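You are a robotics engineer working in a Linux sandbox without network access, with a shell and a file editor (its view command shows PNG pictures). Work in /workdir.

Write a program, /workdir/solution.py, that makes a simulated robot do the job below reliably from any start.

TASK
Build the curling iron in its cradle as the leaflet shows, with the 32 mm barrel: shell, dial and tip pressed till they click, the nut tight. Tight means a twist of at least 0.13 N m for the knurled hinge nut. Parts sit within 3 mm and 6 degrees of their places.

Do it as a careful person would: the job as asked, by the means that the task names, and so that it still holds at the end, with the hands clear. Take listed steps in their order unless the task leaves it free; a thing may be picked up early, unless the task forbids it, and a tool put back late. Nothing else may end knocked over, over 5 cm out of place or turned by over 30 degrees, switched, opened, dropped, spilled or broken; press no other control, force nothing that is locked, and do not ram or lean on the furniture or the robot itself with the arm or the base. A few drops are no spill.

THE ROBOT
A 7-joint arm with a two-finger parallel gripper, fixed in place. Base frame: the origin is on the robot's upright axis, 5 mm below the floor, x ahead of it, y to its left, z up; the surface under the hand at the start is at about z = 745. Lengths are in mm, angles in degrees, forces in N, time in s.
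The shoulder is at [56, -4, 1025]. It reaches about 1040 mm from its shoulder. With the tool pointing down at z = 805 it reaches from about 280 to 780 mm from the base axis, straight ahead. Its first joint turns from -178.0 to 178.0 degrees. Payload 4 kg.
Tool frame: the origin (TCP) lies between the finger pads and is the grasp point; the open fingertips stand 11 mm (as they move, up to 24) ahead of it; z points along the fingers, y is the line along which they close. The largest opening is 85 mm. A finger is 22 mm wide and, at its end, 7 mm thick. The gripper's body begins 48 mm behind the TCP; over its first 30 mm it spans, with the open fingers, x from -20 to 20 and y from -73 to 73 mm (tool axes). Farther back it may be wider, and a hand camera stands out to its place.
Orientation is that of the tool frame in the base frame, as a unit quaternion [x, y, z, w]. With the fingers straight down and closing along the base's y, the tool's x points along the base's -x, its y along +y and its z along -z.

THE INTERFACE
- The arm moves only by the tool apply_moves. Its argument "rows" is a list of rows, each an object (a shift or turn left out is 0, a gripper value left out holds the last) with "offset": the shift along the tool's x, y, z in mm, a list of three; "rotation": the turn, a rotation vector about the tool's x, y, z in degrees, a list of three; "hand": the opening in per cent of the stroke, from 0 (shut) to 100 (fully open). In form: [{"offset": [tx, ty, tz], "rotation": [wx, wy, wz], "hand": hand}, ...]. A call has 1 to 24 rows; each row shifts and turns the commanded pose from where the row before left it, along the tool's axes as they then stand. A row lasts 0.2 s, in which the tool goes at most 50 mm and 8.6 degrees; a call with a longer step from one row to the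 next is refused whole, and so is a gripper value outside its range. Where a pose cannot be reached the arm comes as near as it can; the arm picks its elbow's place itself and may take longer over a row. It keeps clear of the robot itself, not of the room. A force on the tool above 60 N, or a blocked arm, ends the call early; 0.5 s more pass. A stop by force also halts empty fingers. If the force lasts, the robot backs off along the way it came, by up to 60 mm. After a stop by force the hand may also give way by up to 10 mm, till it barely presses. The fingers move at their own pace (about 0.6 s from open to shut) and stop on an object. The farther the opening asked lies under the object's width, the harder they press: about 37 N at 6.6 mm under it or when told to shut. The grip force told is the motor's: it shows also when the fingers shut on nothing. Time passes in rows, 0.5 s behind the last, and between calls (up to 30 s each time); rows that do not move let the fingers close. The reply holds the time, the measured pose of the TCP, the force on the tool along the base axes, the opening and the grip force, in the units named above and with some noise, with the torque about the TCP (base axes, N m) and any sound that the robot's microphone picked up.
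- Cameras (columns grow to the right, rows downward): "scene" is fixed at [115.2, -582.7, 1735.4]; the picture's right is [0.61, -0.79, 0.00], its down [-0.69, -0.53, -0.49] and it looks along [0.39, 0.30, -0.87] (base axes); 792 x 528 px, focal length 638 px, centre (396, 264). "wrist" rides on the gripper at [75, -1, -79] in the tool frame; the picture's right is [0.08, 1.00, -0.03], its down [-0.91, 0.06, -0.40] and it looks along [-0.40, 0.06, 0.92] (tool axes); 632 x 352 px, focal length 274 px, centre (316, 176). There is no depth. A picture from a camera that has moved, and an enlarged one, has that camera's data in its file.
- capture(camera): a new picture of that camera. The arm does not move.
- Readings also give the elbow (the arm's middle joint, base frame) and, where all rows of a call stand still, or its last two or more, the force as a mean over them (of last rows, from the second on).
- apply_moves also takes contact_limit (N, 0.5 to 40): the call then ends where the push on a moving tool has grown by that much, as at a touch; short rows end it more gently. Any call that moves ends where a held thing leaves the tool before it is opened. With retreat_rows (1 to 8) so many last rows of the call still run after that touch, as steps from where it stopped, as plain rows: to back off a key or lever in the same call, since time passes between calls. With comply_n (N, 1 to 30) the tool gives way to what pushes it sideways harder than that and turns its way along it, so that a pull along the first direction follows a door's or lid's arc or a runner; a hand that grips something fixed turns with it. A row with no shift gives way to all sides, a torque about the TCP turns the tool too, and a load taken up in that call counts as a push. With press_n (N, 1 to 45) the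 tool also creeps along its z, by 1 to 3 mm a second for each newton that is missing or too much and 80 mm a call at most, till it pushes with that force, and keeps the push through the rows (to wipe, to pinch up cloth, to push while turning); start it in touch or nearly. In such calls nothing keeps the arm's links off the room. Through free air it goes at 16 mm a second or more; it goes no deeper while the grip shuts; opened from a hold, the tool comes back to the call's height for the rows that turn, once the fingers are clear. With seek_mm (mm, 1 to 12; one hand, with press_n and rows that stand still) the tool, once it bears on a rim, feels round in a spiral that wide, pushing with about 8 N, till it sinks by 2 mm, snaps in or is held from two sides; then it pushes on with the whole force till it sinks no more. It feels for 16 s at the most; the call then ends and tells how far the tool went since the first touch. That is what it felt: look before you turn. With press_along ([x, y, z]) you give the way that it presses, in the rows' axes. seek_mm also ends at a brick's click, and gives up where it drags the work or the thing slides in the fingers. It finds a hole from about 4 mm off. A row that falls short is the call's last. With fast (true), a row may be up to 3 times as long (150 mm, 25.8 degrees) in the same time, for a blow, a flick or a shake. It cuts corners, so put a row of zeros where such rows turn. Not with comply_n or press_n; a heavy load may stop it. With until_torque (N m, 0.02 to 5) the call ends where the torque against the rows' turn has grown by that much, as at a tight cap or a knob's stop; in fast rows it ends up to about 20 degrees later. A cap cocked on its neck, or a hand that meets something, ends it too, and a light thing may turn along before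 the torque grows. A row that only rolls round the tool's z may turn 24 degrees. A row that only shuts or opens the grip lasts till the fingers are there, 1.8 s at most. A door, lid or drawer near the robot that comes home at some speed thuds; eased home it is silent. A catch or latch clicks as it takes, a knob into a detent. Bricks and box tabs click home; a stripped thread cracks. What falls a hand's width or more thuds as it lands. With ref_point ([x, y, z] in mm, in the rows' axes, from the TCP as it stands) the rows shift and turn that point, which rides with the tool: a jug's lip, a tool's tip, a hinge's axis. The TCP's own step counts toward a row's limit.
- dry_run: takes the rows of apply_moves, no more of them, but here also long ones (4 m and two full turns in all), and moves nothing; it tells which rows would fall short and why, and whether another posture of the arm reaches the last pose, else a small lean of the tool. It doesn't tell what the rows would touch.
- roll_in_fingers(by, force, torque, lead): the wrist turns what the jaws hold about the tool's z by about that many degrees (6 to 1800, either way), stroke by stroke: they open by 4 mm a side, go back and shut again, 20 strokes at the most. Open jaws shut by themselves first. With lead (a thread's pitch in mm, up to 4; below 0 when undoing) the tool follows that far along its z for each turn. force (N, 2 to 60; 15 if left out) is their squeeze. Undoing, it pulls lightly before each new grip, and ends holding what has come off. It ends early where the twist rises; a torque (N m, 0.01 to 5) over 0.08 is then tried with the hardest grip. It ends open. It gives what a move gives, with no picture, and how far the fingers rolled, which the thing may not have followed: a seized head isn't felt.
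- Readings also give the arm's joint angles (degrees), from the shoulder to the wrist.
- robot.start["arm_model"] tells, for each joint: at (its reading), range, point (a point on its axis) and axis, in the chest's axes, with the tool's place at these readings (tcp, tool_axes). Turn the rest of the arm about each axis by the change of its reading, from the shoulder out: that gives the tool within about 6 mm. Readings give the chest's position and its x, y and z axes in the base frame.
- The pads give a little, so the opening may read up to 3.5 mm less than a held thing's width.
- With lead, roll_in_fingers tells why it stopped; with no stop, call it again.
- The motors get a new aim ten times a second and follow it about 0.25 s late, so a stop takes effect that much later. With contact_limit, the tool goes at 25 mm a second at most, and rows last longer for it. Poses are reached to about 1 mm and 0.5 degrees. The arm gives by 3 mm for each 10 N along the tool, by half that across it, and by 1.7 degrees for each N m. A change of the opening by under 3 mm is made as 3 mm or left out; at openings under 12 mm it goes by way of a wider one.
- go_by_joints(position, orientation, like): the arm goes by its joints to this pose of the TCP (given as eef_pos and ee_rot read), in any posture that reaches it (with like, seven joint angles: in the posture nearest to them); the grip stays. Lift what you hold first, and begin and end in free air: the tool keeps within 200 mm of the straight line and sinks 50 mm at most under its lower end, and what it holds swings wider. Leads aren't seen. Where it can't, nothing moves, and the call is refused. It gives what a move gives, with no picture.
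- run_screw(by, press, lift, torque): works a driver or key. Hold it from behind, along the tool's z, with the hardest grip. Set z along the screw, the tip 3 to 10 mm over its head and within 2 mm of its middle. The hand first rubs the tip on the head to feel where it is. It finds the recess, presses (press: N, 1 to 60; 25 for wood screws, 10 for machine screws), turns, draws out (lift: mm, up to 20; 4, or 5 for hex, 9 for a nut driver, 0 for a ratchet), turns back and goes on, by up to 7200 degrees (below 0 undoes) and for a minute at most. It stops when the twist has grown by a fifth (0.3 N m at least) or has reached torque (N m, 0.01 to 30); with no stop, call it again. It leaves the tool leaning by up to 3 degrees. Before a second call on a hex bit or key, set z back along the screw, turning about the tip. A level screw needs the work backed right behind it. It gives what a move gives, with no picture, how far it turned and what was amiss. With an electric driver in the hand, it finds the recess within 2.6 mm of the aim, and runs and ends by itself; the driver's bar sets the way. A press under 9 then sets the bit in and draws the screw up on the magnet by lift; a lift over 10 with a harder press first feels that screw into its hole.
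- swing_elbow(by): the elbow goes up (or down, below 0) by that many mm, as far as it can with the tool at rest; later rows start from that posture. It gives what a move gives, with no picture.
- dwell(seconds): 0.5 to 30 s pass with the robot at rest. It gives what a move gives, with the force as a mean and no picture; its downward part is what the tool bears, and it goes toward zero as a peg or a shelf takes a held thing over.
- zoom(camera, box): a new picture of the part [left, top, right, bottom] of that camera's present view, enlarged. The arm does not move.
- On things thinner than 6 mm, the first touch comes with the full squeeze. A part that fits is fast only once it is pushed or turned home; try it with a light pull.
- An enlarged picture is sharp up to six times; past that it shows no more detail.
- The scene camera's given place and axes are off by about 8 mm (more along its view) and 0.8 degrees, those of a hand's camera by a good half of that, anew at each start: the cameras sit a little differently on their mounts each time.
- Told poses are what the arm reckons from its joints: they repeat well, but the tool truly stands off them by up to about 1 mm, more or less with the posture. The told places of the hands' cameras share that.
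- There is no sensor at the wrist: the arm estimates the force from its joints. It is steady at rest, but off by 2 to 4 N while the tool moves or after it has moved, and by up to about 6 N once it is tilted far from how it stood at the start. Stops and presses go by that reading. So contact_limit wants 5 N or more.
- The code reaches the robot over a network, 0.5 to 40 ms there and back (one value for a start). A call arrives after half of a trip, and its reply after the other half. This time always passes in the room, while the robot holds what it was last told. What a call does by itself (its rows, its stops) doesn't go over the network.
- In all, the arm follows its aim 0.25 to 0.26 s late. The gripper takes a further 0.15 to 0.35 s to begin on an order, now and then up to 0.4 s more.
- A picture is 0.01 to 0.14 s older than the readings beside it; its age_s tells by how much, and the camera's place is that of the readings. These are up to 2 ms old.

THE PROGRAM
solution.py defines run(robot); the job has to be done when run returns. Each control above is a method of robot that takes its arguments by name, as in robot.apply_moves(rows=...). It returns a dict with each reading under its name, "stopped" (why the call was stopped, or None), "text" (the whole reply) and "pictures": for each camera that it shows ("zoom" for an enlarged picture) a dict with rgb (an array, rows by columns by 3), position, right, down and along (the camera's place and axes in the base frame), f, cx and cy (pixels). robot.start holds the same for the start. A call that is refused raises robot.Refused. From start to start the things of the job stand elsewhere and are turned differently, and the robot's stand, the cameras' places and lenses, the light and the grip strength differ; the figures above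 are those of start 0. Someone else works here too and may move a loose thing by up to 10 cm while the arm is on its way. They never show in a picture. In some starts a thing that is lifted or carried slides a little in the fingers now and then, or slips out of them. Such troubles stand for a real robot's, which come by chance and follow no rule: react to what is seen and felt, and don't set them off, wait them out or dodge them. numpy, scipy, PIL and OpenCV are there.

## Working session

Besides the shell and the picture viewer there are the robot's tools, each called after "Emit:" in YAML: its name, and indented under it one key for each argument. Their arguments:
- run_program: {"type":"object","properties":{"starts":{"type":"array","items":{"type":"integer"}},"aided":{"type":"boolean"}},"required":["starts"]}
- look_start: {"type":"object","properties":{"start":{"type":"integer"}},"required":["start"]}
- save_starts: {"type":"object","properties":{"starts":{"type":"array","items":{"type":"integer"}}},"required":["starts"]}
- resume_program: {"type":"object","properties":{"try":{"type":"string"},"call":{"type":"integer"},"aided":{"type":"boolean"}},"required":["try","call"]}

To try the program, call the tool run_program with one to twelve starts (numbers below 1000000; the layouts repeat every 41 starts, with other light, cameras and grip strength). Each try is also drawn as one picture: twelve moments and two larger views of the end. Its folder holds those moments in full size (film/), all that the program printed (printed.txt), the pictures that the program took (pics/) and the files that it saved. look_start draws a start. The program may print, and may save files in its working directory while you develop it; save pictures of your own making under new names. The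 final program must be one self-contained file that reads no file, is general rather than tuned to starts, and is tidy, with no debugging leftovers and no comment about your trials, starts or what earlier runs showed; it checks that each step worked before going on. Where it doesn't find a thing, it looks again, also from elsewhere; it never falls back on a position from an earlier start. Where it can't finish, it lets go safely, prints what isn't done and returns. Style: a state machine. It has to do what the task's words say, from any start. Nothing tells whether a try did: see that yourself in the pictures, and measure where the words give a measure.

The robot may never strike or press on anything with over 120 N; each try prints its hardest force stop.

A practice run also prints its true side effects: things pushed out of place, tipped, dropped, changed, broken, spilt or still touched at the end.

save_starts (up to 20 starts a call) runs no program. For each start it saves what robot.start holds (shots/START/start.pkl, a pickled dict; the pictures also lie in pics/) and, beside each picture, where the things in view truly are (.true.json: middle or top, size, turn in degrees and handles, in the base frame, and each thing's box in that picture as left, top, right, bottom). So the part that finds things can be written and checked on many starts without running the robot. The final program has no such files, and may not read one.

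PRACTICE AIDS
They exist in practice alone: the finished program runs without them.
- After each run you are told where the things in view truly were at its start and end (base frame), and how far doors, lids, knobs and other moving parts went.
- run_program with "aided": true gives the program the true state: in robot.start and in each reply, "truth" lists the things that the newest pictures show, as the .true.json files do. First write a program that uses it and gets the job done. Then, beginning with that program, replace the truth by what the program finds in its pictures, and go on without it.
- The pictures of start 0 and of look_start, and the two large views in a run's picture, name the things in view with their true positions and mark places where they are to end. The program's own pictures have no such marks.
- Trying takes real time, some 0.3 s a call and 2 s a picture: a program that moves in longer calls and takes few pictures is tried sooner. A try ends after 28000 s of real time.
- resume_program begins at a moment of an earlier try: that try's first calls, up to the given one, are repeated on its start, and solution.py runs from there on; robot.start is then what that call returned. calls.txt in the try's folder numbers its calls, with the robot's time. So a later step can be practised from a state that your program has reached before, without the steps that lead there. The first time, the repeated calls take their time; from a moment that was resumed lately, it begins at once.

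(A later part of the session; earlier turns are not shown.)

```bash
cd /workdir && ls . src tmp runs && wc -l src/*.py && cat build.sh && cat src/head.py src/vision.py
```

```text
.:
build.sh
data
old
pics
runs
shots
solution.py
src
start0
tmp

runs:
002_start0
003_start0
004_start0
005_start0
006_start14
007_start14
008_start14
009_start14
010_start14
011_start14
012_start14
013_start14
014_start14
015_start14
016_start14
017_start0
018_start1
018_start10
018_start2
018_start3
018_start4
018_start5
018_start6
018_start7
018_start8
018_start9
019_start11
019_start12
019_start13
019_start14
019_start15
019_start16
019_start17
019_start18
019_start19
020_start13
020_start19

src:
arm.py
dev.py
find.py
head.py
job.py
models.py
parts.py
plan.py
vision.py

tmp:
a.png
b.png
c.png
c0.pkl
c1.pkl
c2.pkl
d.py
dev.py
e1.py
e2.py
e3.py
e4.py
e5.py
leaf.png
leaf.py
leaf_a.png
leaf_b.png
leaf_c.png
leaf_d.png
lint.py
m1.py
m2.py
m3.py
m4.py
m5.py
m6.py
m7.py
mont.py
o1
o2
p1.py
parts.pkl
s0.py
s1.py
s2.py
s3.py
s4.py
s5.py
s6.py
s7.py
s8.py
tab.py
tab2.py
v.py
x1.py
x2.py
x3.py
x4.py
x5.py
  192 src/arm.py
   77 src/dev.py
  107 src/find.py
   77 src/head.py
  334 src/job.py
  130 src/models.py
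   89 src/parts.py
  133 src/plan.py
  332 src/vision.py
 1471 total
#!/bin/sh
cd /workdir/src && cat head.py vision.py models.py find.py parts.py arm.py plan.py job.py "$@" > ../solution.py
"""Builds a curling iron in its cradle, part by part, in the order of the leaflet.

Lengths are in mm, angles in degrees, forces in N. A pose is a 4 x 4 matrix.
"""
from collections import namedtuple
from dataclasses import dataclass
from functools import cached_property, lru_cache
from itertools import product

import cv2
import numpy as np
from scipy.optimize import least_squares
from scipy.spatial.transform import Rotation

# ---------------------------------------------------------------- poses

X, Y, Z = np.eye(3)


def rot(vector):
    return cv2.Rodrigues(np.radians(np.array(vector, float)))[0]


def rotvec(R):
    return Rotation.from_matrix(R).as_rotvec(degrees=True)


def pose(position=(0, 0, 0), R=np.eye(3)):
    T = np.eye(4)
    T[:3, 3], T[:3, :3] = position, R
    return T


def flat(x=0, y=0, z=0, yaw=0):
    return pose((x, y, z), rot(yaw * Z))


def down(position, yaw, pitch=0, roll=0):
    """A tool pose with the fingers down and the camera's side toward the yaw."""
    return pose(position, rot(yaw * Z) @ rot(180 * X) @ rot(pitch * Y) @ rot(roll * X))


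def inv(T):
    return pose(-T[:3, :3].T @ T[:3, 3], T[:3, :3].T)


def apply(T, points):
    return np.asarray(points, float) @ T[:3, :3].T + T[:3, 3]


def raised(T, height):
    return flat(z=height) @ T


def moved(T, frame, d):
    """T shifted and turned by the six numbers d along and about the frame's axes."""
    return frame @ pose(d[:3], rot(d[3:])) @ inv(frame) @ T


def change(A, B, frame=None):
    """The six numbers that move A onto B, along and about the frame's axes."""
    frame = A if frame is None else frame
    D = inv(frame) @ B @ inv(A) @ frame
    return np.r_[D[:3, 3], rotvec(D[:3, :3])]


def heading(vector):
    return np.degrees(np.arctan2(vector[1], vector[0]))


def wrap(angle):
    return (angle + 180) % 360 - 180


def norm(v):
    return np.linalg.norm(v, axis=-1)


# ---------------------------------------------------------------- shapes

class Shape:
    """A rigid thing as convex solids with their edges, for matching against pictures."""

    def __init__(self, spacing=2.0):
        self.spacing = spacing
        self.solids, self.cones, self.corners = [], [], []
        self.points, self.tangents, self.sides = [], [], []
        self.ready = False

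    def _edge(self, a, b, n1, n2):
        length = norm(b - a)
        if length > 1.4:
            n = max(1, int(length / self.spacing + .37))
            self.points += list(a + np.outer((np.arange(n) + .5) / n, b - a))
            self.tangents += [(b - a) / length] * n
            self.sides += [(n1, n2)] * n

    def prism(self, outline, lo, hi, axis=2, at=np.eye(4), edges=True):
        """A convex outline, drawn out from lo to hi along one axis."""
        ends = [apply(at, np.insert(np.array(outline, float), axis, h, 1)) for h in (lo, hi)]
        up, middle = at[:3, axis], ends[0].mean(0)
        normals = np.cross(np.roll(ends[0], -1, 0) - ends[0], up)
        normals /= norm(normals)[:, None]
        normals *= np.sign((ends[0][0] - middle) @ normals[0])
        planes = [np.r_[n, n @ p] for n, p in zip(normals, ends[0])]
        self.solids.append(np.array(planes + [np.r_[-up, -up @ ends[0][0]], np.r_[up, up @ ends[1][0]]]))
        self.corners += [*ends[0], *ends[1]]
        for i in range(len(normals) if edges else 0):
            self._edge(ends[0][i], ends[1][i], normals[i], normals[i - 1])
            for end, n in zip(ends, (-up, up)):
                self._edge(end[i - 1], end[i], normals[i - 1], n)
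        return self

    def box(self, x0, x1, y0, y1, z0, z1, **more):
        x0, x1, y0, y1 = *sorted((x0, x1)), *sorted((y0, y1))
        return self.prism([(x0, y0), (x1, y0), (x1, y1), (x0, y1)], z0, z1, **more)

    def ring(self, centre, axis, radius):
        """A circle that shows on a surface, such as the rim of a hole."""
        u, v = across(np.array(axis, float))
        n = max(12, int(2 * np.pi * radius / self.spacing + .37))
        for a in np.arange(n) * 2 * np.pi / n:
            self.points.append(np.array(centre) + radius * (np.cos(a) * u + np.sin(a) * v))
            self.tangents.append(np.cos(a) * v - np.sin(a) * u)
            self.sides.append((np.zeros(3), np.zeros(3)))
        return self

    def line(self, *points):
        """A chain of edges that show on a surface."""
            self._edge(np.array(a, float), np.array(b, float), np.zeros(3), np.zeros(3))
        return self

    def mark(self, x0, x1, y0, y1, z):
        return self.line((x0, y0, z), (x1, y0, z), (x1, y1, z), (x0, y1, z), (x0, y0, z))

    def lathe(self, origin, axis, profile, rims=True):
        """A turned solid; the profile lists (distance along the axis, radius)."""
        origin, axis = np.array(origin, float), np.array(axis, float) / norm(axis)
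        u, v = across(axis)
        a = np.arange(12) * np.pi / 6
        radial = np.outer(np.cos(a), u) + np.outer(np.sin(a), v)
        for (h0, r0), (h1, r1) in zip(profile, profile[1:]):
            if h1 > h0:
                normals = radial * (h1 - h0) + axis * (r0 - r1)
                normals /= norm(normals)[:, None]
                foot = origin + h0 * axis
                offsets = np.sum(normals * (foot + .965 * r0 * radial), 1)
                caps = [np.r_[-axis, -axis @ foot], np.r_[axis, axis @ foot + h1 - h0]]
                self.solids.append(np.vstack([np.c_[normals, offsets], caps]))
                self.cones.append((origin, axis, h0, r0, h1, r1))
        for h, r in profile:
            self.corners += list(origin + h * axis + r * radial)
            if rims:
                self.ring(origin + h * axis, axis, r)
        return self

    def rod(self, a, b, radius):
        d = np.subtract(b, a)
        return self.lathe(a, d, [(0, radius), (norm(d), radius)], rims=False)

    def _finish(self):
        """Pack the solids, and drop edges that lie in a flat joint of two of them."""
        self.planes = np.tile([0., 0, 0, 1e6], (len(self.solids), max(map(len, self.solids)), 1))
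        for slot, planes in zip(self.planes, self.solids):
            slot[:len(planes)] = planes
        self.corners, self.ready = np.array(self.corners), True
        self.points, self.tangents = np.reshape(self.points, (-1, 3)), np.reshape(self.tangents, (-1, 3))
        n1, n2 = np.reshape(self.sides, (-1, 2, 3)).transpose(1, 0, 2)
        lean = np.sum(n1 * n2, 1)[:, None]
        back1, back2 = n2 - lean * n1, n1 - lean * n2
        beyond = [self.distance(self.points + .2 * d) < 0 for d in (back1 - .5 * n1, back2 - .5 * n2, n1 + n2)]
        self.keep = ~((beyond[0] ^ beyond[1]) & ~beyond[2]) & (lean[:, 0] < .9)

    @property
    def hull(self):
        """The corners of all solids."""
        if not self.ready:
            self._finish()
        return self.corners

    @cached_property
    def cloud(self):
        """Points on all corners and along the edges."""
        return np.vstack([self.hull, self.edges(1e4 * (Z + .01))[0][::3]])

    def distance(self, P):
        """How far these points lie outside the shape, at least; below 0 they lie inside."""
        if not self.ready:
            self._finish()
        beyond = P @ self.planes[..., :3].reshape(-1, 3).T - self.planes[..., 3].ravel()
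        return beyond.reshape(len(P), *self.planes.shape[:2]).max(2).min(1)

    def hides(self, P, eye):
        """Which of these points the shape hides from the eye (all in the shape's frame)."""
        if not self.ready:
            self._finish()
        N = self.planes[..., :3].reshape(-1, 3).astype(np.float32)
        room = (self.planes[..., 3].ravel() - .12 - N @ eye).astype(np.float32)
        rate = (P - eye).astype(np.float32) @ N.T
        rate[rate == 0] = 1e-9
        t = (room / rate).reshape(len(P), *self.planes.shape[:2])
        leaving = (rate > 0).reshape(t.shape)
        return (np.where(leaving, 0, t).max(2) < np.where(leaving, t, 1).min(2)).any(1)

    def edges(self, eye):
        """Points and directions of all sharp edges and of the outlines seen from the eye."""
        if not self.ready:
            self._finish()
        P, D = [self.points[self.keep]], [self.tangents[self.keep]]
        for origin, axis, h0, r0, h1, r1 in self.cones:
            h = (eye - origin) @ axis
            u = eye - origin - h * axis
            c = (r0 + (r1 - r0) * (h - h0) / (h1 - h0)) / max(norm(u), 1e-6)
            if abs(c) < .95:
                u /= norm(u)
                n = max(1, int((h1 - h0) / self.spacing + .37))
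                for side in (-1, 1):
                    w = c * u + side * np.sqrt(1 - c * c) * np.cross(axis, u)
                    a, b = origin + h0 * axis + r0 * w, origin + h1 * axis + r1 * w
                    P.append(a + np.outer((np.arange(n) + .5) / n, b - a))
                    D.append(np.tile((b - a) / norm(b - a), (n, 1)))
        return np.vstack(P), np.vstack(D)


def across(axis):
    u = np.cross(axis, (1, 0, 0) if abs(axis[0]) < .8 else (0, 1, 0))
    u /= norm(u)
    return u, np.cross(axis, u)


# ---------------------------------------------------------------- pictures and matching

def camera_of(picture):
    axes = np.array([picture['right'], picture['down'], picture['along']]).T
    return pose(picture['position'], Rotation.from_matrix(axes).as_matrix())


class Shot:
    """A picture with its camera; `hiders` lists (shape, pose) of what may stand in the way."""

    def __init__(self, picture, fix=np.eye(4), hiders=()):
        self.rgb = np.asarray(picture['rgb'])
        self.told = camera_of(picture)
        self.cam = self.told @ fix
        self.f, self.centre = picture['f'], np.array([picture['cx'], picture['cy']]) - .5
        self.size = np.array(self.rgb.shape[1::-1])
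        self.hiders = list(hiders)
        self.blurs = {}

    def project(self, P):
        Q = apply(inv(self.cam), P)
        return self.centre + self.f * Q[..., :2] / np.maximum(Q[..., 2:], 1)

    def at_height(self, uv, z):
        """The points at height z that show at these pixels."""
        d = (np.asarray(uv, float) - self.centre) / self.f @ self.cam[:3, :2].T + self.cam[:3, 2]
        return self.cam[:3, 3] + d * (z - self.cam[2, 3]) / np.minimum(d[..., 2:], -1e-3)

    def shows(self, P, margin=3):
        uv = self.project(P)
        seen = (uv > margin).all(1) & (uv < self.size - 1 - margin).all(1)
        for shape, T in self.hiders:
            seen[seen] = ~shape.hides(apply(inv(T), P[seen]), apply(inv(T), self.cam[:3, 3]))
        return seen

    def sample(self, uv, blur):
        blur = round(blur * 4) / 4
        if blur not in self.blurs:
            self.blurs[blur] = cv2.GaussianBlur(self.rgb.astype(np.float32), (0, 0), blur)
        uv = uv.astype(np.float32)
        return cv2.remap(self.blurs[blur], uv[..., 0], uv[..., 1], cv2.INTER_LINEAR,
                         borderMode=cv2.BORDER_REPLICATE)


class Edges:
    """The visible edge points of a shape in one shot, and the contrast found across each of them.

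    Offsets are in mm at the point's distance. `grad` is the offset's change for a shift of the point.
    """

    def __init__(self, shot, shape, T, reach, most=600):
        eye = apply(inv(T), shot.cam[:3, 3])
        P, D = shape.edges(eye)
        index = np.flatnonzero(shot.shows(apply(T, P)))
        index = index[::max(1, len(index) // (2 * most))]
        index = index[~shape.hides(P[index], eye)]
        ray = P[index] - eye
        index = index[norm(np.cross(ray, D[index])) > .2 * norm(ray)]
        self.index, self.n = index, len(index)
        self.P, D = apply(T, P[index]), D[index] @ T[:3, :3].T
        self.uv = shot.project(self.P)
        along = shot.project(self.P + .1 * D) - self.uv
        along /= norm(along)[:, None]
        self.normal = along[:, ::-1] * (1, -1)
        Q = apply(inv(shot.cam), self.P)
        self.grad = np.c_[self.normal, -np.sum(self.normal * Q[:, :2], 1) / Q[:, 2]] @ shot.cam[:3, :3].T
        self.scale = shot.f / Q[:, 2]
        self.pixel = 1 / np.median(self.scale) if self.n else 1.
        self.step = max(self.pixel / 2, reach / 24)
        self.half = int(np.ceil(reach / self.step)) + 2
        self.contrast = np.zeros((self.n, 2 * self.half + 1), np.float32)
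        if self.n:
            s = np.arange(-self.half - 1, self.half + 2) * self.step
            uv = self.uv[:, None] + (self.normal * self.scale[:, None])[:, None] * s[:, None]
            blur = max(.5, .7 * self.step / self.pixel)
            line = np.mean([shot.sample(uv + k * max(1, blur) * along[:, None], blur) for k in (-2.4, -1.2, 0, 1.2, 2.4)], 0)
            rise = norm(line[:, 2:] - line[:, :-2]) / np.sqrt(line[:, 1:-1].mean(2) + 15)
            self.contrast = rise / max(2.5 * np.percentile(rise, 30), .12)

    def jacobian(self, frame):
        """Offsets per mm and per degree of the shape's motion along and about the frame's axes."""
        turn = np.cross(self.P - frame[:3, 3], self.grad) * np.pi / 180
        return np.c_[self.grad @ frame[:3, :3], turn @ frame[:3, :3]]

    def peaks(self):
        """The contrast where it stands out from its surroundings, scaled to 0..1."""
        around = cv2.blur(self.contrast, (9, 1), borderType=cv2.BORDER_REPLICATE)
        return np.maximum(self.contrast - around, 0) / (self.contrast + 1.5)

    def nearest(self, expected, width):
        """Offset and weight of the best edge near the expected offset of each point."""
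        c = self.contrast
        left, mid, right = c[:, :-2], c[:, 1:-1], c[:, 2:]
        top = (mid >= left) & (mid > right) & (mid > 1)
        fraction = .5 * (left - right) / np.where(top, left - 2 * mid + right, -1e9)
        offset = (np.arange(1 - self.half, self.half) + fraction) * self.step
        worth = top * mid / (mid + 3) * np.exp(-.5 * ((offset - np.reshape(expected, (-1, 1))) / width) ** 2)
        best = np.arange(self.n), worth.argmax(1)
        return offset[best], worth[best]


def search(shots, shape, T, ranges, frame=None):
    """The pose, within the six ranges about the frame's axes, at which most edges are met."""
    frame = T if frame is None else frame
    ranges = np.array(ranges, float)
    lever = np.r_[1, 1, 1, [norm(np.ptp(shape.hull, axis=0)) / 2 * np.pi / 180] * 3]
    reach = min(norm((ranges * lever)[:3]) + (ranges * lever)[3:].max(), 30)
    sets = [e for e in (Edges(s, shape, T, reach, 400 // len(shots)) for s in shots) if e.n]
    if not sets:
        return T
    step = 1.3 * np.mean([e.step for e in sets])
    while np.prod(2 * np.ceil(ranges * lever / step) + 1) > 30000:
        step *= 1.1
    axes = [np.linspace(-r, r, 2 * int(np.ceil(r * k / step)) + 1) for r, k in zip(ranges, lever)]
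    grid = np.stack(np.meshgrid(*axes), -1).reshape(-1, 6).astype(np.float32)
    total = np.zeros(len(grid))
    for e in sets:
        worth = cv2.GaussianBlur(e.peaks(), (7, 1), .5 * step / e.step)
        worth[:, [0, -1]] = 0
        for row, J in zip(worth, (e.jacobian(frame) / e.step).astype(np.float32)):
            total += row.take((grid @ J + e.half + .5).astype(np.int32), mode='clip')
    return moved(T, frame, grid[total.argmax()].astype(float))


Fit = namedtuple('Fit', 'pose share information')


def refine(shots, shape, T, free, frame=None, prior=None, widths=(1.2, .6, .3)):
    """Pull the pose onto the nearest edges. `free` tells how far it may stray from the prior on each axis.

    Gives the pose, the share of edge points that were met, and how firmly they hold it on the frame's axes.
    """
    frame = T if frame is None else frame
    prior = T if prior is None else prior
    H = hold = np.diag(1 / np.maximum(free, 1e-4) ** 2)
    share = 0.
    for width in widths:
        sets = [e for e in (Edges(s, shape, T, 3 * width + 1) for s in shots) if e.n]
        if sum(e.n for e in sets) < 8:
            return Fit(T, 0., hold)
        off, d = change(prior, T, frame), np.zeros(6)
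        for _ in range(5):
            H, g, met = hold.copy(), -hold @ off, []
            for e in sets:
                J = e.jacobian(frame)
                offset, worth = e.nearest(J @ d, max(width, e.pixel))
                weight = worth / (.3 + e.pixel) ** 2
                H += (J.T * weight) @ J
                g += (J.T * weight) @ offset
                met.append((worth > .2) & (abs(offset - J @ d) < .35 + .5 * e.pixel))
            d = np.linalg.solve(H, g)
        T, share = moved(T, frame, d), np.concatenate(met).mean()
    return Fit(T, share, H)



def calibrate(shots, shape, T, fix):
    """How the camera truly sits on the hand, from shots of one level thing taken from all sides.

    Gives the thing's pose, the camera's correction and the share of edge points that were met.
    """
    def misfit(v):
        true = moved(T, T, np.r_[v[6:9], 0, 0, v[9]])
        rows = [weight @ change(fit.pose, moved(true, shot.cam, -v[:6]), T)
                for shot, fit, weight in zip(shots, fits, weights)]
        return np.r_[np.ravel(rows), (change(np.eye(4), fix) + v[:6]) / (6, 6, 6, .6, .6, .6)]

    for reach in (12, 3, 0):
        fits = []
        for shot in shots:
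            shot.cam = shot.told @ fix
            start = search([shot], shape, T, reach * np.array([1, 1, .7, 0, 0, .1])) if reach else T
            fits.append(refine([shot], shape, start, (9, 9, 9, 1, 1, 1), T))
        spreads = [np.linalg.inv(fit.information) + np.diag([.3, .3, .3, .03, .03, .03]) ** 2 for fit in fits]
        weights = [np.linalg.cholesky(np.linalg.inv(spread)).T for spread in spreads]
        v = least_squares(misfit, np.zeros(10), loss='soft_l1', f_scale=2).x
        T, fix = moved(T, T, np.r_[v[6:9], 0, 0, v[9]]), fix @ pose(v[:3], rot(v[3:6]))
    return T, fix, np.median([fit.share for fit in fits])
```

```bash
cd /workdir && cat src/models.py src/find.py
```

```text
# ---------------------------------------------------------------- the things of the job
# Each stands on its z = 0, with x toward the cord end of the finished iron.

def guide(shape, lo, hi, inner, outer, top, axis=0):
    """A wall on the cradle's plate with a lead-in on its inner side."""
    lead = inner + 1.45 * np.sign(outer - inner)
    shape.prism([(inner, 8), (outer, 8), (outer, top), (lead, top), (inner, top - 3.8)], lo, hi, axis)


def cradle_shape():
    s = Shape(3).box(-170, 199.4, -65.6, 39.4, 0, 8).box(-28.4, 170.2, -18.5, 18.5, 8, 16.8)
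    for k in (-1, 1):
        guide(s, 3.6, 25.6, k * 18.35, k * 24.5, 30)
        guide(s, 145.8, 167.6, k * 18.35, k * 24.5, 30)
        guide(s, 114.85, 134.7, k * 9.9 - 44, k * 13.4 - 44, 40.2)
        s.box(-7, -1, k * 12.1, k * 19.9, 16.8, 27.5)
    guide(s, -18.5, 18.5, 170, 176.2, 24.6, axis=1)
    s.box(114.85, 134.7, -53.9, -34.1, 8, 30).box(-125.7, -105.9, -7.75, 7.75, 8, 17)
    return s.box(-192, -170, -24.5, -1.7, 0, 3.6).box(199.4, 221.4, -24.5, -1.7, 0, 3.6)


def lower_shell_shape():
    s = Shape().box(-81.15, 81.15, -12.4, 12.4, 0, 8.35)
    for k in (-1, 1):
        s.prism([(k * 12.4, 0), (k * 15.4, 0), (k * 18, 3.3), (k * 18, 17), (k * 12.4, 17)], -85.2, 85.2, 0)
        s.box(k * 85.2, k * 81.15, -7.9, 7.9, 0, 9.3)
        for j in (-1, 1):
            s.box(j * 85.2, j * 81.15, k * 7.9, k * 12.4, 0, 17)
    s.box(-58.7, -56.4, -12.4, 12.4, 8.35, 14.8).box(55.3, 57.6, -12.4, 12.4, 8.35, 14.8)
    s.box(-112.6, -85.2, -10.7, 10.7, 0, 5.2)
    return s.lathe((-102.35, 0, 0), Z, [(5.2, 3), (48.2, 3), (49.2, 2)])


def barrel_shape(radius=16):
    z = radius + .5
    s = Shape().box(-14, 12.9, -10.9, 10.9, z - 11.7, z + 16.8).ring((0, 0, z + 16.8), Z, 3.6)
    angles, corner = np.arange(6) * np.pi / 3, (radius + .3) / np.sin(np.pi / 3)
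    s.prism(np.c_[corner * np.cos(angles), z + corner * np.sin(angles)], -23, -14, 0)
    s.lathe((0, 0, z), X, [(-143.3, radius - 1), (-142.3, radius), (-23, radius)])
    s.lathe((0, 0, z), X, [(-154.4, 7.9), (-143.3, 7.9)])
    return s.box(12.9, 21.9, -5.6, 5.6, z - 6, z + 6).box(21.9, 42.2, -11.7, 11.7, z - 8.2, z + 8.2)


def board_shape():
    s = Shape().box(-54.7, 54.7, -11.8, 11.8, 0, 1.6).box(-10, 13.2, -8.7, 8.7, 1.6, 18.8)
    s.box(-38.4, -20.8, -7.85, 7.85, 1.6, 16.2).lathe((-29.6, 0, 0), Z, [(16.2, 3), (34.6, 3), (35.6, 2)])
    s.box(24.7, 36.3, -5.8, 5.8, 1.6, 11.3).lathe((30.5, 0, 0), Z, [(11.3, 1.85), (19.9, 1.85)])
    for k, y in product((-1, 1), (-7, 0, 7)):
        s.mark(k * 45, k * 50.8, y - 1, y + 1, 2.2)
    return s


def swivel_shape():
    s = Shape(1.2).box(-10.3, 10.3, -11.55, 11.55, 0, 17.6)
    return s.lathe((0, 0, 9.2), X, [(10.3, 6.9), (24.4, 6.9), (26.4, 8.5), (41, 8.5)])


def button_shape():
    return Shape(1).lathe((0, 0, 0), Z, [(0, 9), (2.8, 9), (2.8, 5.9), (18, 5.9), (19, 4.9)])


def upper_shell_shape():
    side = [(17.8, 0), (17.8, 9.1), (15.5, 14.7), (9.9, 17)]
    s = Shape().prism(side + [(-y, z) for y, z in side[::-1]], -85.1, 85.1, 0, edges=False)
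    for k in (-1, 1):
        s.lathe((0, k * 9.9, 9.1), X, [(-85.1, 7.9), (85.1, 7.9)], rims=False)
        s.line((k * 85.1, -9.9, 17), (k * 85.1, 9.9, 17)).line((-85.1, k * 17.8, 0), (85.1, k * 17.8, 0))
        for j in (-1, 1):
            s.line(*[(k * 85.1, j * y, z) for y, z in side])
    return s.ring((-30, 0, 17), Z, 4).ring((30, 0, 17), Z, 7).mark(61, 67.2, -9.15, 9.15, 17.4)


def dial_shape():
    return Shape(1).lathe((0, 0, 0), Z, [(0, 10.4), (14, 10.4)])


def clamp_shape():
    s = Shape().lathe((0, 0, 0), Z, [(20.8, 10), (25, 10)]).ring((0, 0, 25), Z, 3.45)
    s.lathe((0, -44, 8.5), X, [(78.2, 3.9), (85.5, 8.5), (177.4, 8.5), (183.6, 5.8)])
    wire = [(7, -16.5, 22.9), (13.6, -30.2, 22.7), (47, -44, 8.5), (78.2, -44, 8.5)]
    for a, b in zip(wire, wire[1:]):
        s.rod(a, b, 2.7)
    s.prism([(-8, -1.4), (-39, 5.4), (-39, 11.6), (-8, 8)], 20.8, 25)
    s.box(9, 20.5, -3.6, 3.6, 20.8, 25, at=flat(yaw=-66.6))
    arc = np.radians(np.linspace(-10.5, 63.6, 5))
    outer, inner = (np.c_[r * np.cos(arc), 3.5 + r * np.sin(arc)] for r in (18.8, 17.3))
    for i in range(4):
        s.prism([outer[i], outer[i + 1], inner[i + 1], inner[i]], -137.3, -23.8, 0, edges=False)
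    for x in (-137.3, -23.8):
        s.line(*[(x, *p) for p in outer])
    for p in (outer[0], outer[-1], inner[0], inner[-1]):
        s.line((-137.3, *p), (-23.8, *p))
    return s


def nut_shape():
    s = Shape(1).lathe((0, 0, 0), Z, [(3.6, 10.5), (14, 10.5)]).ring((0, 0, 14), Z, 3.1)
    return s.lathe((0, 0, 0), Z, [(0, 6), (3.6, 6)], rims=False)


def tip_shape():
    s = Shape(1).lathe((0, 0, 15.75), X, [(-12.9, 11.6), (-7.4, 15.75), (12.9, 15.75)])
    return s.ring((12.9, 0, 15.75), X, 8.35)


def leaflet_shape():
    s = Shape(8).prism([(-96.5, 0), (97, 0), (55, 265)], -210, 210, 0, edges=False)
    return s.line((-210, 55, 265), (-210, -96.5, 1), (210, -96.5, 1), (210, 55, 265), (-210, 55, 265))


def fingertips(gap):
    """How far the fingertips stand ahead of the TCP at this opening."""
    return np.interp(gap, (13, 25, 42, 59, 85), (24.3, 23.6, 21.5, 18.3, 11.3))


@lru_cache(None)
def hand_shape(gap):
    """The fingers with their linkage and the gripper's body, in the tool frame."""
    s, tip, g = Shape(), fingertips(gap), gap / 2
    for k in (-1, 1):
        s.box(-11.5, 11.5, k * (g - .6), k * (g + 6.7), tip - 37.5, tip + .3, edges=False)
        s.box(-7.5, 7.5, k * (g + 6), k * (g + 13), tip - 46, tip - 8, edges=False)
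        knuckle = [(g, tip - 43), (g + 13, tip - 43), (24, -85), (4, -85)]
        link = [(g + 13, tip - 45), (g + 28, tip - 45), (58 + .35 * g, tip - 78), (58 + .35 * g, -95), (30, -95)]
        for outline, half in ((knuckle, 19.5), (link, 13.5)):
            s.prism([(k * y, z) for y, z in outline], -half, half, 0, edges=False)
    s.box(40, 104, -22, 22, -125, -90, edges=False).box(40, 95, -48, 48, -185, -135, edges=False)
    return s.box(-20, 20, -38, 38, -80, -48, edges=False).box(-40, 40, -45, 45, -350, -78, edges=False)


# ---------------------------------------------------------------- finding things on the table

BLACK, RED, BRASS, GREEN, BLUE, GREY = range(6)


def colours(rgb, span):
    """How much each pixel looks like each of the six colours; black is what is dark and narrower than the span."""
    r, g, b = np.log(rgb + 12).transpose(2, 0, 1)
    light = np.maximum(np.maximum(r, g), b)
    tint = light - np.minimum(np.minimum(r, g), b)
    dark = cv2.morphologyEx(light, cv2.MORPH_CLOSE, np.ones((span, span))) - light
    signs = [np.minimum(dark - .4, .6 - tint), r - g - .2, np.minimum(g - b - .1, .2 + r - g),
             np.minimum(g - r - .15, g - b), np.minimum(b - r - .3, b - g - .1), np.minimum(.45 - tint, .8 - dark)]
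    return np.clip(np.stack(signs) * 4, 0, 1)


class Chart:
    """What a set of shots shows over a part of the table: colours and level edges, height by height."""

    CELL, RIM = 2, 260

    def __init__(self, shots, table, corner, size):
        self.shots, self.table, self.corner = shots, table, np.array(corner, float)
        self.cells = tuple(int(s / self.CELL) for s in size)
        x, y = np.meshgrid(*map(np.arange, self.cells))
        ground = np.dstack([x * self.CELL + corner[0], y * self.CELL + corner[1], 0 * x + table])
        self.views, self.layers = [], {}
        for shot in shots:
            rgb = shot.sample(shot.project(ground), .5)
            slope = [cv2.Sobel(np.log(rgb + 12), -1, i, 1 - i) for i in (1, 0)]
            edge = np.sum((slope[0] + 1j * slope[1]) ** 2, 2)
            edge /= cv2.dilate(abs(edge), np.ones((3, 3))) + .06
            sparse = ground[2::4, 2::4]
            steep = (shot.cam[2, 3] - table) / norm(sparse - shot.cam[:3, 3])
            weight = shot.shows(sparse.reshape(-1, 3)).reshape(steep.shape) * steep ** 3
            weight = cv2.resize(cv2.erode(weight, np.ones((3, 3))), self.cells)
            channels = np.float32([*colours(rgb, 29), edge.real, edge.imag, np.ones_like(weight)] * weight)
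            self.views.append((shot.cam[:3, 3], channels))

    def layer(self, height, step):
        """Six colours and eight directions of edges as all shots agree on them at one height, in cells of the step."""
        if (height, step) not in self.layers:
            total = 0
            for eye, channels in self.views:
                scale = 1 - height / (eye[2] - self.table)
                warp = np.c_[scale * np.eye(2), (1 - scale) * (eye[:2] - self.corner) / self.CELL]
                total += np.array([cv2.warpAffine(c, warp, self.cells) for c in channels])
            k = step // self.CELL
            *tints, real, imag = [cv2.GaussianBlur(c / (total[-1] + .2), (0, 0), .55 * k)[::k, ::k] for c in total[:-1]]
            edges = [k ** .6 * (real * np.cos(a) + imag * np.sin(a)) for a in np.arange(8) * np.pi / 4]
            self.layers[height, step] = [np.pad(np.float32(c), self.RIM // step) for c in tints + edges]
        return self.layers[height, step]

    def candidates(self, thing, taken=(), count=7):
        """The likeliest poses of a thing that stands upright on the table, where no (shape, pose) is taken."""
        eye = 1e5 * Z
        P, D = thing.shape.edges(eye)
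        level = np.flatnonzero((abs(D[:, 2]) < .5) & ~thing.shape.hides(P, eye) & (P[:, 2] < 100))
        level = level[::max(1, len(level) // 70)]
        radius = norm(P[:, :2]).max()
        step = 2 if radius < 60 else 4 if radius < 200 else 6
        rim = self.RIM // step
        tints, spots = zip(*thing.colours)
        points = np.vstack([P[level], spots])
        layers = [self.layer(int(round(z / 3 / step) * 3 * step), step) for z in points[:, 2]]
        ny, nx = np.array(layers[0][0].shape) - 2 * rim
        best, best_yaw = np.zeros((2, ny, nx), np.float32)
        for yaw in np.arange(0, 360, 360 if thing.round else np.degrees(1.4 * step / radius)):
            bins = 6 + np.round((heading(D[level].T) + 90 + yaw) / 22.5).astype(int) % 8
            cells = np.round(apply(flat(yaw=yaw), points)[:, :2] / step).astype(int) + rim
            sums = np.zeros((2, ny, nx), np.float32)
            for layer, channel, (x, y) in zip(layers, [*bins, *tints], cells):
                sums[int(channel < 6)] += layer[channel][y:y + ny, x:x + nx]
            score = sums[0] / len(level) * (sums[1] / len(tints) + .15)
            best_yaw[score > best] = yaw
            best = np.maximum(best, score)
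        found, foot = [], P[level] * (1, 1, .3)
        while len(found) < count and best.max() > .03:
            y, x = np.unravel_index(best.argmax(), best.shape)
            T = flat(*self.corner + step * np.array([x, y]), self.table, best_yaw[y, x])
            if not any(np.mean(shape.distance(apply(inv(K) @ T, foot)) < 3) > .3 for shape, K in taken):
                fit = match(self.shots, thing, T)
                found.append((best[y, x] * fit.share ** 2, fit.pose))
            cv2.circle(best, (int(x), int(y)), 7, -1, -1)
        return [T for _, T in sorted(found, key=lambda pair: -pair[0])]


def match(shots, thing, T, flips=None):
    """The best fit of a thing that stands on the table within a few mm of a pose or of one of its flips."""
    shots = [s for s in shots if s.shows(apply(T, thing.shape.cloud)).mean() > .15]
    shots = sorted(shots, key=lambda s: norm(s.cam[:3, 3] - T[:3, 3]) / s.f)[:3]
    turn = 0 if thing.round else 280 / norm(thing.shape.hull[:, :2]).max()
    starts = [search(shots, thing.shape, T @ flat(yaw=yaw), (7, 5, 0, 0, 0, turn)) for yaw in flips or thing.flips]
    return max((refine(shots, thing.shape, S, (3, 3, .2, 0, 0, turn)) for S in starts), key=lambda fit: fit.share)


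def by_pointer(shot, T):
    """The dial's pose, turned so that the dark line on its top points along its -x."""
    angles = np.arange(0, 360, .5)
    rays = np.c_[np.cos(np.radians(angles)), np.sin(np.radians(angles)), 0 * angles]
    points = rays[:, None] * np.linspace(4, 8.5, 12)[:, None] + 14 * Z
    light = shot.sample(shot.project(apply(T, points)), 1).mean((1, 2))
    dip = np.roll(light, 30) + np.roll(light, -30) - 2 * light
    dip = sum(np.roll(dip, k) for k in range(-8, 9))
    return T @ flat(yaw=angles[dip.argmax()] + 180)
```

```bash
cd /workdir && cat src/parts.py src/arm.py
```

```text
# A grip: where the fingertips go in the part's frame, the width there, and the headings that the camera may have.
Grip = namedtuple('Grip', 'point width yaws')
ALONG, ANY = (0, 180), tuple(sorted(range(0, 360, 15), key=lambda yaw: abs((yaw + 90) % 180 - 90)))


@dataclass(eq=False)
class Thing:
    name: str
    shape: Shape
    colours: list = ()      # (colour, point) that it shows from above
    sure: float = .7        # the share of its edges that a close picture meets at least
    round: bool = False
    flips: tuple = (0,)     # turns at which it looks much the same from afar
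    margin: float = 0       # room to keep from it beyond the usual


@dataclass(eq=False)
class Part(Thing):
    host: Thing = None      # what it goes onto
    seat: tuple = ()        # its place in the host's frame
    way: tuple = (0, 0, -1)  # the direction in which it goes there
    entry: float = 12       # this far short of the seat it is still clear of everything
    rest: float = 0         # this far short of the seat it stops unless it is pressed or screwed
    fastening: str = 'release'
    grips: tuple = ()       # grips with which it can be put in
    handles: tuple = ()     # further grips, only to bring it to a better place


def spots(colour, a, b, n):
    return [(colour, p) for p in np.linspace(a, b, n)]


def cross(colour, radius, z):
    return spots(colour, (-radius, 0, z), (radius, 0, z), 2) + spots(colour, (0, -radius, z), (0, radius, z), 2)


def barrel_looks(radius, collar):
    return barrel_shape(radius), (spots(BRASS, (-135, -8, 1.7 * radius), (-30, 8, 1.7 * radius), 5)
                                  + spots(collar, (-18.5, -7, 2 * radius), (-18.5, 7, 2 * radius), 5))


CRADLE = Thing('cradle', cradle_shape(), spots(GREY, (-160, -25, 8), (190, -25, 8), 6))
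LEAFLET = Thing('leaflet', leaflet_shape(), margin=10, colours=(
    spots(BLACK, (120, -68, 50), (180, -68, 50), 4) + spots(BLACK, (-30, -66, 55), (15, -72, 43), 4)))
COLUMN = Thing('robot', Shape().lathe((0, 0, 0), Z, [(0, 75), (400, 75)]), margin=10)
THIN_BARREL = Thing('25 mm barrel', *barrel_looks(12.5, BLUE))
THICK_BARREL = Thing('38 mm barrel', *barrel_looks(19, GREEN))

LOWER = Part('lower shell', lower_shell_shape(), spots(BLACK, (-95, 0, 8), (80, 0, 8), 8), flips=ALONG,
             host=CRADLE, seat=(84.5, 0, 16.8), entry=17,
             grips=[Grip((x, 0, 3), 36, ALONG) for x in (-8, -25, 10, -42)],
             handles=[Grip((-102.35, 0, 20), 6, ANY), Grip((35, 0, 3), 36, ALONG)])
BARREL = Part('32 mm barrel', *barrel_looks(16, RED),
              host=LOWER, seat=(-102.35, 0, .4), entry=48,
              grips=[Grip((3, 0, 14), 21.8, (180,))], handles=[Grip((-60, 0, 5), 32, ALONG)])
BOARD = Part('board', board_shape(),
             spots(GREEN, (-42, 0, 2), (42, 0, 2), 2) + spots(BLUE, (-30, -5, 16), (-30, 5, 16), 2) + [(BLACK, (2, 0, 18))],
             host=LOWER, seat=(-.5, 0, 8.35), entry=13,
             grips=[Grip((1.6, 0, 10.5), 17.4, ALONG)], handles=[Grip((-29.6, 0, 21), 6, ANY)])
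SWIVEL = Part('swivel', swivel_shape(), spots(GREY, (-5, 0, 17), (35, 0, 17), 4), flips=(0, 90, 180, 270),
              host=LOWER, seat=(68.8, 0, 8.35), entry=13,
              grips=[Grip((0, 0, 10.2), 23.1, ALONG)],
              handles=[Grip((0, 0, 3), 23.1, (0, 180, 25, -25, 155, 205)), Grip((15.3, 0, 3), 51.3, (90, 270))])
BUTTON = Part('button', button_shape(), spots(RED, (0, 0, 6), (0, 0, 18), 2), round=True,
              host=BOARD, seat=(30.5, 0, 12.5), entry=11,
              grips=[Grip((0, 0, 8), 11.8, ANY)])
UPPER = Part('upper shell', upper_shell_shape(), spots(BLACK, (-75, 9, 16), (75, 9, 16), 8), flips=ALONG,
             host=LOWER, seat=(0, 0, 17), entry=31, rest=2, fastening='press',
             grips=[Grip((x, 0, 2.5), 35.6, ALONG) for x in (0, -15, 15, -30)],
             handles=[Grip((0, 0, 2.5), 35.6, (15, -15, 165, 195, 30, -30, 150, 210))])
DIAL = Part('dial', dial_shape(), cross(GREY, 7, 12), round=True,
            host=BOARD, seat=(-29.6, 0, 26.3), entry=13, rest=3, fastening='press',
            grips=[Grip((0, 0, 2.5), 21.5, ANY)])
CLAMP = Part('clamp', clamp_shape(),
             spots(BLACK, (90, -44, 14), (175, -44, 14), 6) + spots(BRASS, (-130, 14, 14), (-30, 14, 14), 3), sure=.6,
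             host=LOWER, seat=(-102.35, 0, 13), entry=20,
             grips=[Grip((62, -44, 2), 5.4, (180,))],
             handles=[Grip((62, -44, 2), 5.4, (0,)), Grip((100, -44, 2), 17, ALONG)])
NUT = Part('nut', nut_shape(), cross(BRASS, 7, 12), round=True,
           host=LOWER, seat=(-102.35, 0, 38.6), entry=14, rest=7, fastening='screw',
           grips=[Grip((0, 0, 4.5), 21.5, ANY)])
TIP = Part('tip', tip_shape(), cross(BLACK, 8, 20), flips=tuple(range(0, 360, 45)),
           host=BARREL, seat=(-156.2, 0, .75), way=(1, 0, 0), entry=15, rest=3, fastening='press',
           grips=[Grip((0, 0, 6), 31.5, ALONG)], handles=[Grip((0, 0, 6), 25.8, (90, 270))])

STEPS = [LOWER, BARREL, BOARD, SWIVEL, BUTTON, UPPER, DIAL, CLAMP, NUT, TIP]
PLAINEST_FIRST = [BARREL, THICK_BARREL, THIN_BARREL, BOARD, CLAMP, LOWER, UPPER, BUTTON, NUT, TIP, DIAL, SWIVEL]


# ---------------------------------------------------------------- the arm

class Trouble(Exception):
    """A step didn't go as it should."""


class Kinematics:
    """The arm's joints, to tell beforehand which poses it reaches with its elbow up."""

    def __init__(self, start):
        model = start['arm_model']
        chest = pose(start['chest position'], np.array(start['chest axes']).T)
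        self.at, self.range = np.array(model['at']), np.array(model['range'])
        self.points = apply(chest, model['point'])
        self.axes = np.array(model['axis']) @ chest[:3, :3].T
        self.axes /= norm(self.axes)[:, None]
        self.tool = chest @ pose(model['tcp'], Rotation.from_matrix(np.array(model['tool_axes']).T).as_matrix())
        self.column = self.points[0] * (1, 1, 0)
        self.wrist = (self.tool[:3, 3] - self.points[5]) @ self.tool[:3, 2]

    def forward(self, joints):
        T, points, axes = np.eye(4), [], []
        for point, axis, angle in zip(self.points, self.axes, joints - self.at):
            points.append(apply(T, point))
            axes.append(T[:3, :3] @ axis)
            R = rot(axis * angle)
            T = T @ pose(point - R @ point, R)
        return T @ self.tool, np.array(points), np.array(axes)

    def joints(self, T):
        """Joint angles for this pose with room to spare, or None."""
        _, azimuth, _, spin, _, _ = self.polar(T)
        q, ease = np.array([azimuth, 35, 0, 70, 0, 75, spin]), np.array([1, 1, .2, 1, 1, 1, 1])
        for _ in range(40):
            F, points, axes = self.forward(q)
            error = np.r_[T[:3, 3] - F[:3, 3], 5 * rotvec(T[:3, :3] @ F[:3, :3].T)]
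            if norm(error) < .2:
                spare = np.minimum(q - self.range[:, 0], self.range[:, 1] - q)
                return q if spare.min() > 4 and spare[6] > 20 and q[3] > 22 else None
            J = np.vstack([np.cross(axes, F[:3, 3] - points).T, 286 * axes.T])
            step = ease * (J.T @ np.linalg.solve((J * ease) @ J.T + 25 * np.eye(6), error))
            q = q + np.degrees(step) * min(1, .4 / abs(step).max())
        return None

    def polar(self, T):
        """A pose as the wrist's radius and azimuth, the TCP's height, and the hand's spin and two leans."""
        wrist = T[:3, 3] - self.wrist * T[:3, 2] - self.column
        R = rot(-heading(wrist) * Z) @ T[:3, :3] @ rot(180 * X)
        lean = np.cross(Z, R[:, 2])
        lean *= np.degrees(np.arctan2(norm(lean), R[2, 2])) / max(norm(lean), 1e-9)
        return np.array([norm(wrist[:2]), heading(wrist), T[2, 3], heading(rot(-lean) @ R[:, 0]), *lean[:2]])

    def from_polar(self, c):
        radius, azimuth, height, spin, *lean = c
        R = rot(azimuth * Z) @ rot((*lean, 0)) @ rot(spin * Z) @ rot(180 * X)
        position = self.column + radius * rot(azimuth * Z)[:, 0] + self.wrist * R[:, 2]
        return pose((*position[:2], height), R)

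    def arc(self, A, B):
        """Poses from A to B, a row apart, round the robot's column and within the last joint's range."""
        a, b = self.polar(A), self.polar(B)
        radius, azimuth, height, spin, *lean = b - a
        way = norm([radius, np.radians(azimuth) * (max(a[0], b[0]) + 100), height]) + 5 * norm(lean)
        turn = abs(azimuth + spin) + norm(lean)
        n = max(1, int(np.ceil(way / 44)), int(np.ceil(turn / 8)))
        return [self.from_polar(a + (b - a) * (i + 1) / n) for i in range(n)]


class Arm:
    """The robot's controls in the base frame. `aim` is the pose that the arm was last told."""

    def __init__(self, robot):
        self.robot, self.reply = robot, robot.start
        self.kinematics = Kinematics(robot.start)
        self.aim = self.pose
        self.camera_fix = np.eye(4)
        self.heard = ''
        self._set_lens(robot.start['pictures']['wrist'])

    def _set_lens(self, picture):
        self.lens = dict(picture, rgb=np.zeros_like(picture['rgb']))
        self.mount = inv(self.pose) @ camera_of(picture)

    def call(self, name, **arguments):
        reply = getattr(self.robot, name)(**arguments)
        if 'eef_pos' in reply:
            self.reply = reply
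            self.heard += reply['text']
        return reply

    @property
    def pose(self):
        return pose(self.reply['eef_pos'], Rotation.from_quat(self.reply['ee_rot']).as_matrix())

    @property
    def gap(self):
        return self.reply['finger_gap']

    def follow(self, poses, **options):
        """Pass through these poses, a row each. Tells whether the arm came to the end without a touch."""
        for i in range(0, len(poses), 24):
            path = [self.aim, *poses[i:i + 24]]
            steps = [change(A, B) for A, B in zip(path, path[1:])]
            rows = [{'offset': d[:3].tolist(), 'rotation': d[3:].tolist()} for d in steps]
            reply = self.call('apply_moves', rows=rows, **options)
            if 'as much as was asked' in (reply['stopped'] or ''):
                self.aim = self._stopped_at(path)
                return False
            if reply['stopped'] or 'out of reach' in reply['text']:
                self.aim = self.pose
                raise Trouble(reply['stopped'] or 'out of reach')
            self.aim = path[-1]
        off = change(self.aim, self.pose)
        if 'contact_limit' not in options:
            self.aim = moved(self.aim, self.aim, off * (.5 if norm(off[:3]) < 1.2 else .9))
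        return True

    def _stopped_at(self, path):
        """Where a stop leaves the aim: on a straight path, as far along it as the tool got."""
        start, way = path[0][:3, 3], path[-1][:3, 3] - path[0][:3, 3]
        if norm(change(path[0], path[-1])[3:]) > 1 or norm(way) < .1:
            return self.pose
        return pose(start + way * ((self.pose[:3, 3] - start) @ way) / (way @ way), path[-1][:3, :3])

    def line(self, T, step=44, **options):
        d = change(self.aim, T)
        n = max(1, int(np.ceil(norm(d[:3]) / step)), int(np.ceil(norm(d[3:]) / 8)))
        return self.follow([moved(self.aim, self.aim, d * (i + 1) / n) for i in range(n)], **options)

    def settle(self, T):
        """Go to a pose, and take up what the readings show to be missing."""
        for _ in range(4):
            self.line(T)
            if norm(T[:3, 3] - self.pose[:3, 3]) < .45:
                break

    def push(self, direction, force):
        """Push till the force is reached, and ease off there."""
        return not self.line(pose(direction * (12 + .6 * force)) @ self.aim, step=1.6, contact_limit=force)

    def raise_elbow(self):
        if abs(self.reply['joint angles'][2]) > 28:
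            self.call('swing_elbow', by=300)

    def jump(self, T):
        """Go to a pose by the joints, into the posture with the elbow up."""
        self.call('go_by_joints', position=T[:3, 3].tolist(), like=self.kinematics.joints(T).tolist(),
                  orientation=Rotation.from_matrix(T[:3, :3]).as_quat().tolist())
        self.aim = T

    def open(self, gap):
        self.call('apply_moves', rows=[{'hand': min(100, gap / .85)}])

    def shut(self):
        self.open(0)

    def view(self, T):
        """The empty picture that the hand's camera would have at this pose of the tool."""
        camera = T @ self.mount
        axes = dict(zip(('right', 'down', 'along', 'position'), camera[:3].T))
        return Shot(dict(self.lens, **axes), self.camera_fix, [(hand_shape(round(self.gap)), T)])

    def shot(self, box=None):
        """A picture of the hand's camera, whole or of a box in it."""
        if box is None:
            picture = self.call('capture', camera='wrist')['pictures']['wrist']
        else:
            picture = self.call('zoom', camera='wrist', box=[int(b) for b in box])['pictures']['zoom']
        return Shot(picture, self.camera_fix, [(hand_shape(round(self.gap)), self.pose)])

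    def shots(self, points, margin=6, most=3):
        """Enlarged pictures that together show these points, as far as they are in view."""
        view = self.view(self.pose)
        points = np.vstack([points + margin * k * axis for axis in (X, Y) for k in (-1, 1)])
        uv = view.project(points)
        uv = uv[(uv > -20).all(1) & (uv < view.size + 20).all(1)]
        if not len(uv):
            return []
        uv = np.clip(uv, 0, view.size)
        long_side = np.argmax(np.ptp(uv, axis=0) / view.size)
        count = int(np.clip(np.ceil(2.6 * np.ptp(uv[:, long_side]) / view.size[long_side]), 1, most))
        cuts = np.linspace(uv[:, long_side].min(), uv[:, long_side].max(), count + 1)
        shots = []
        for lo, hi in zip(cuts, cuts[1:]):
            part = uv[(uv[:, long_side] > lo - 8) & (uv[:, long_side] < hi + 8)]
            if len(part):
                size = view.size * np.clip((np.ptp(part, axis=0) / view.size).max(), .2, 1)
                corner = np.clip((part.min(0) + part.max(0) - size) / 2, 0, view.size - size)
                shots.append(self.shot([*corner, *(corner + size)]))
        return shots
```

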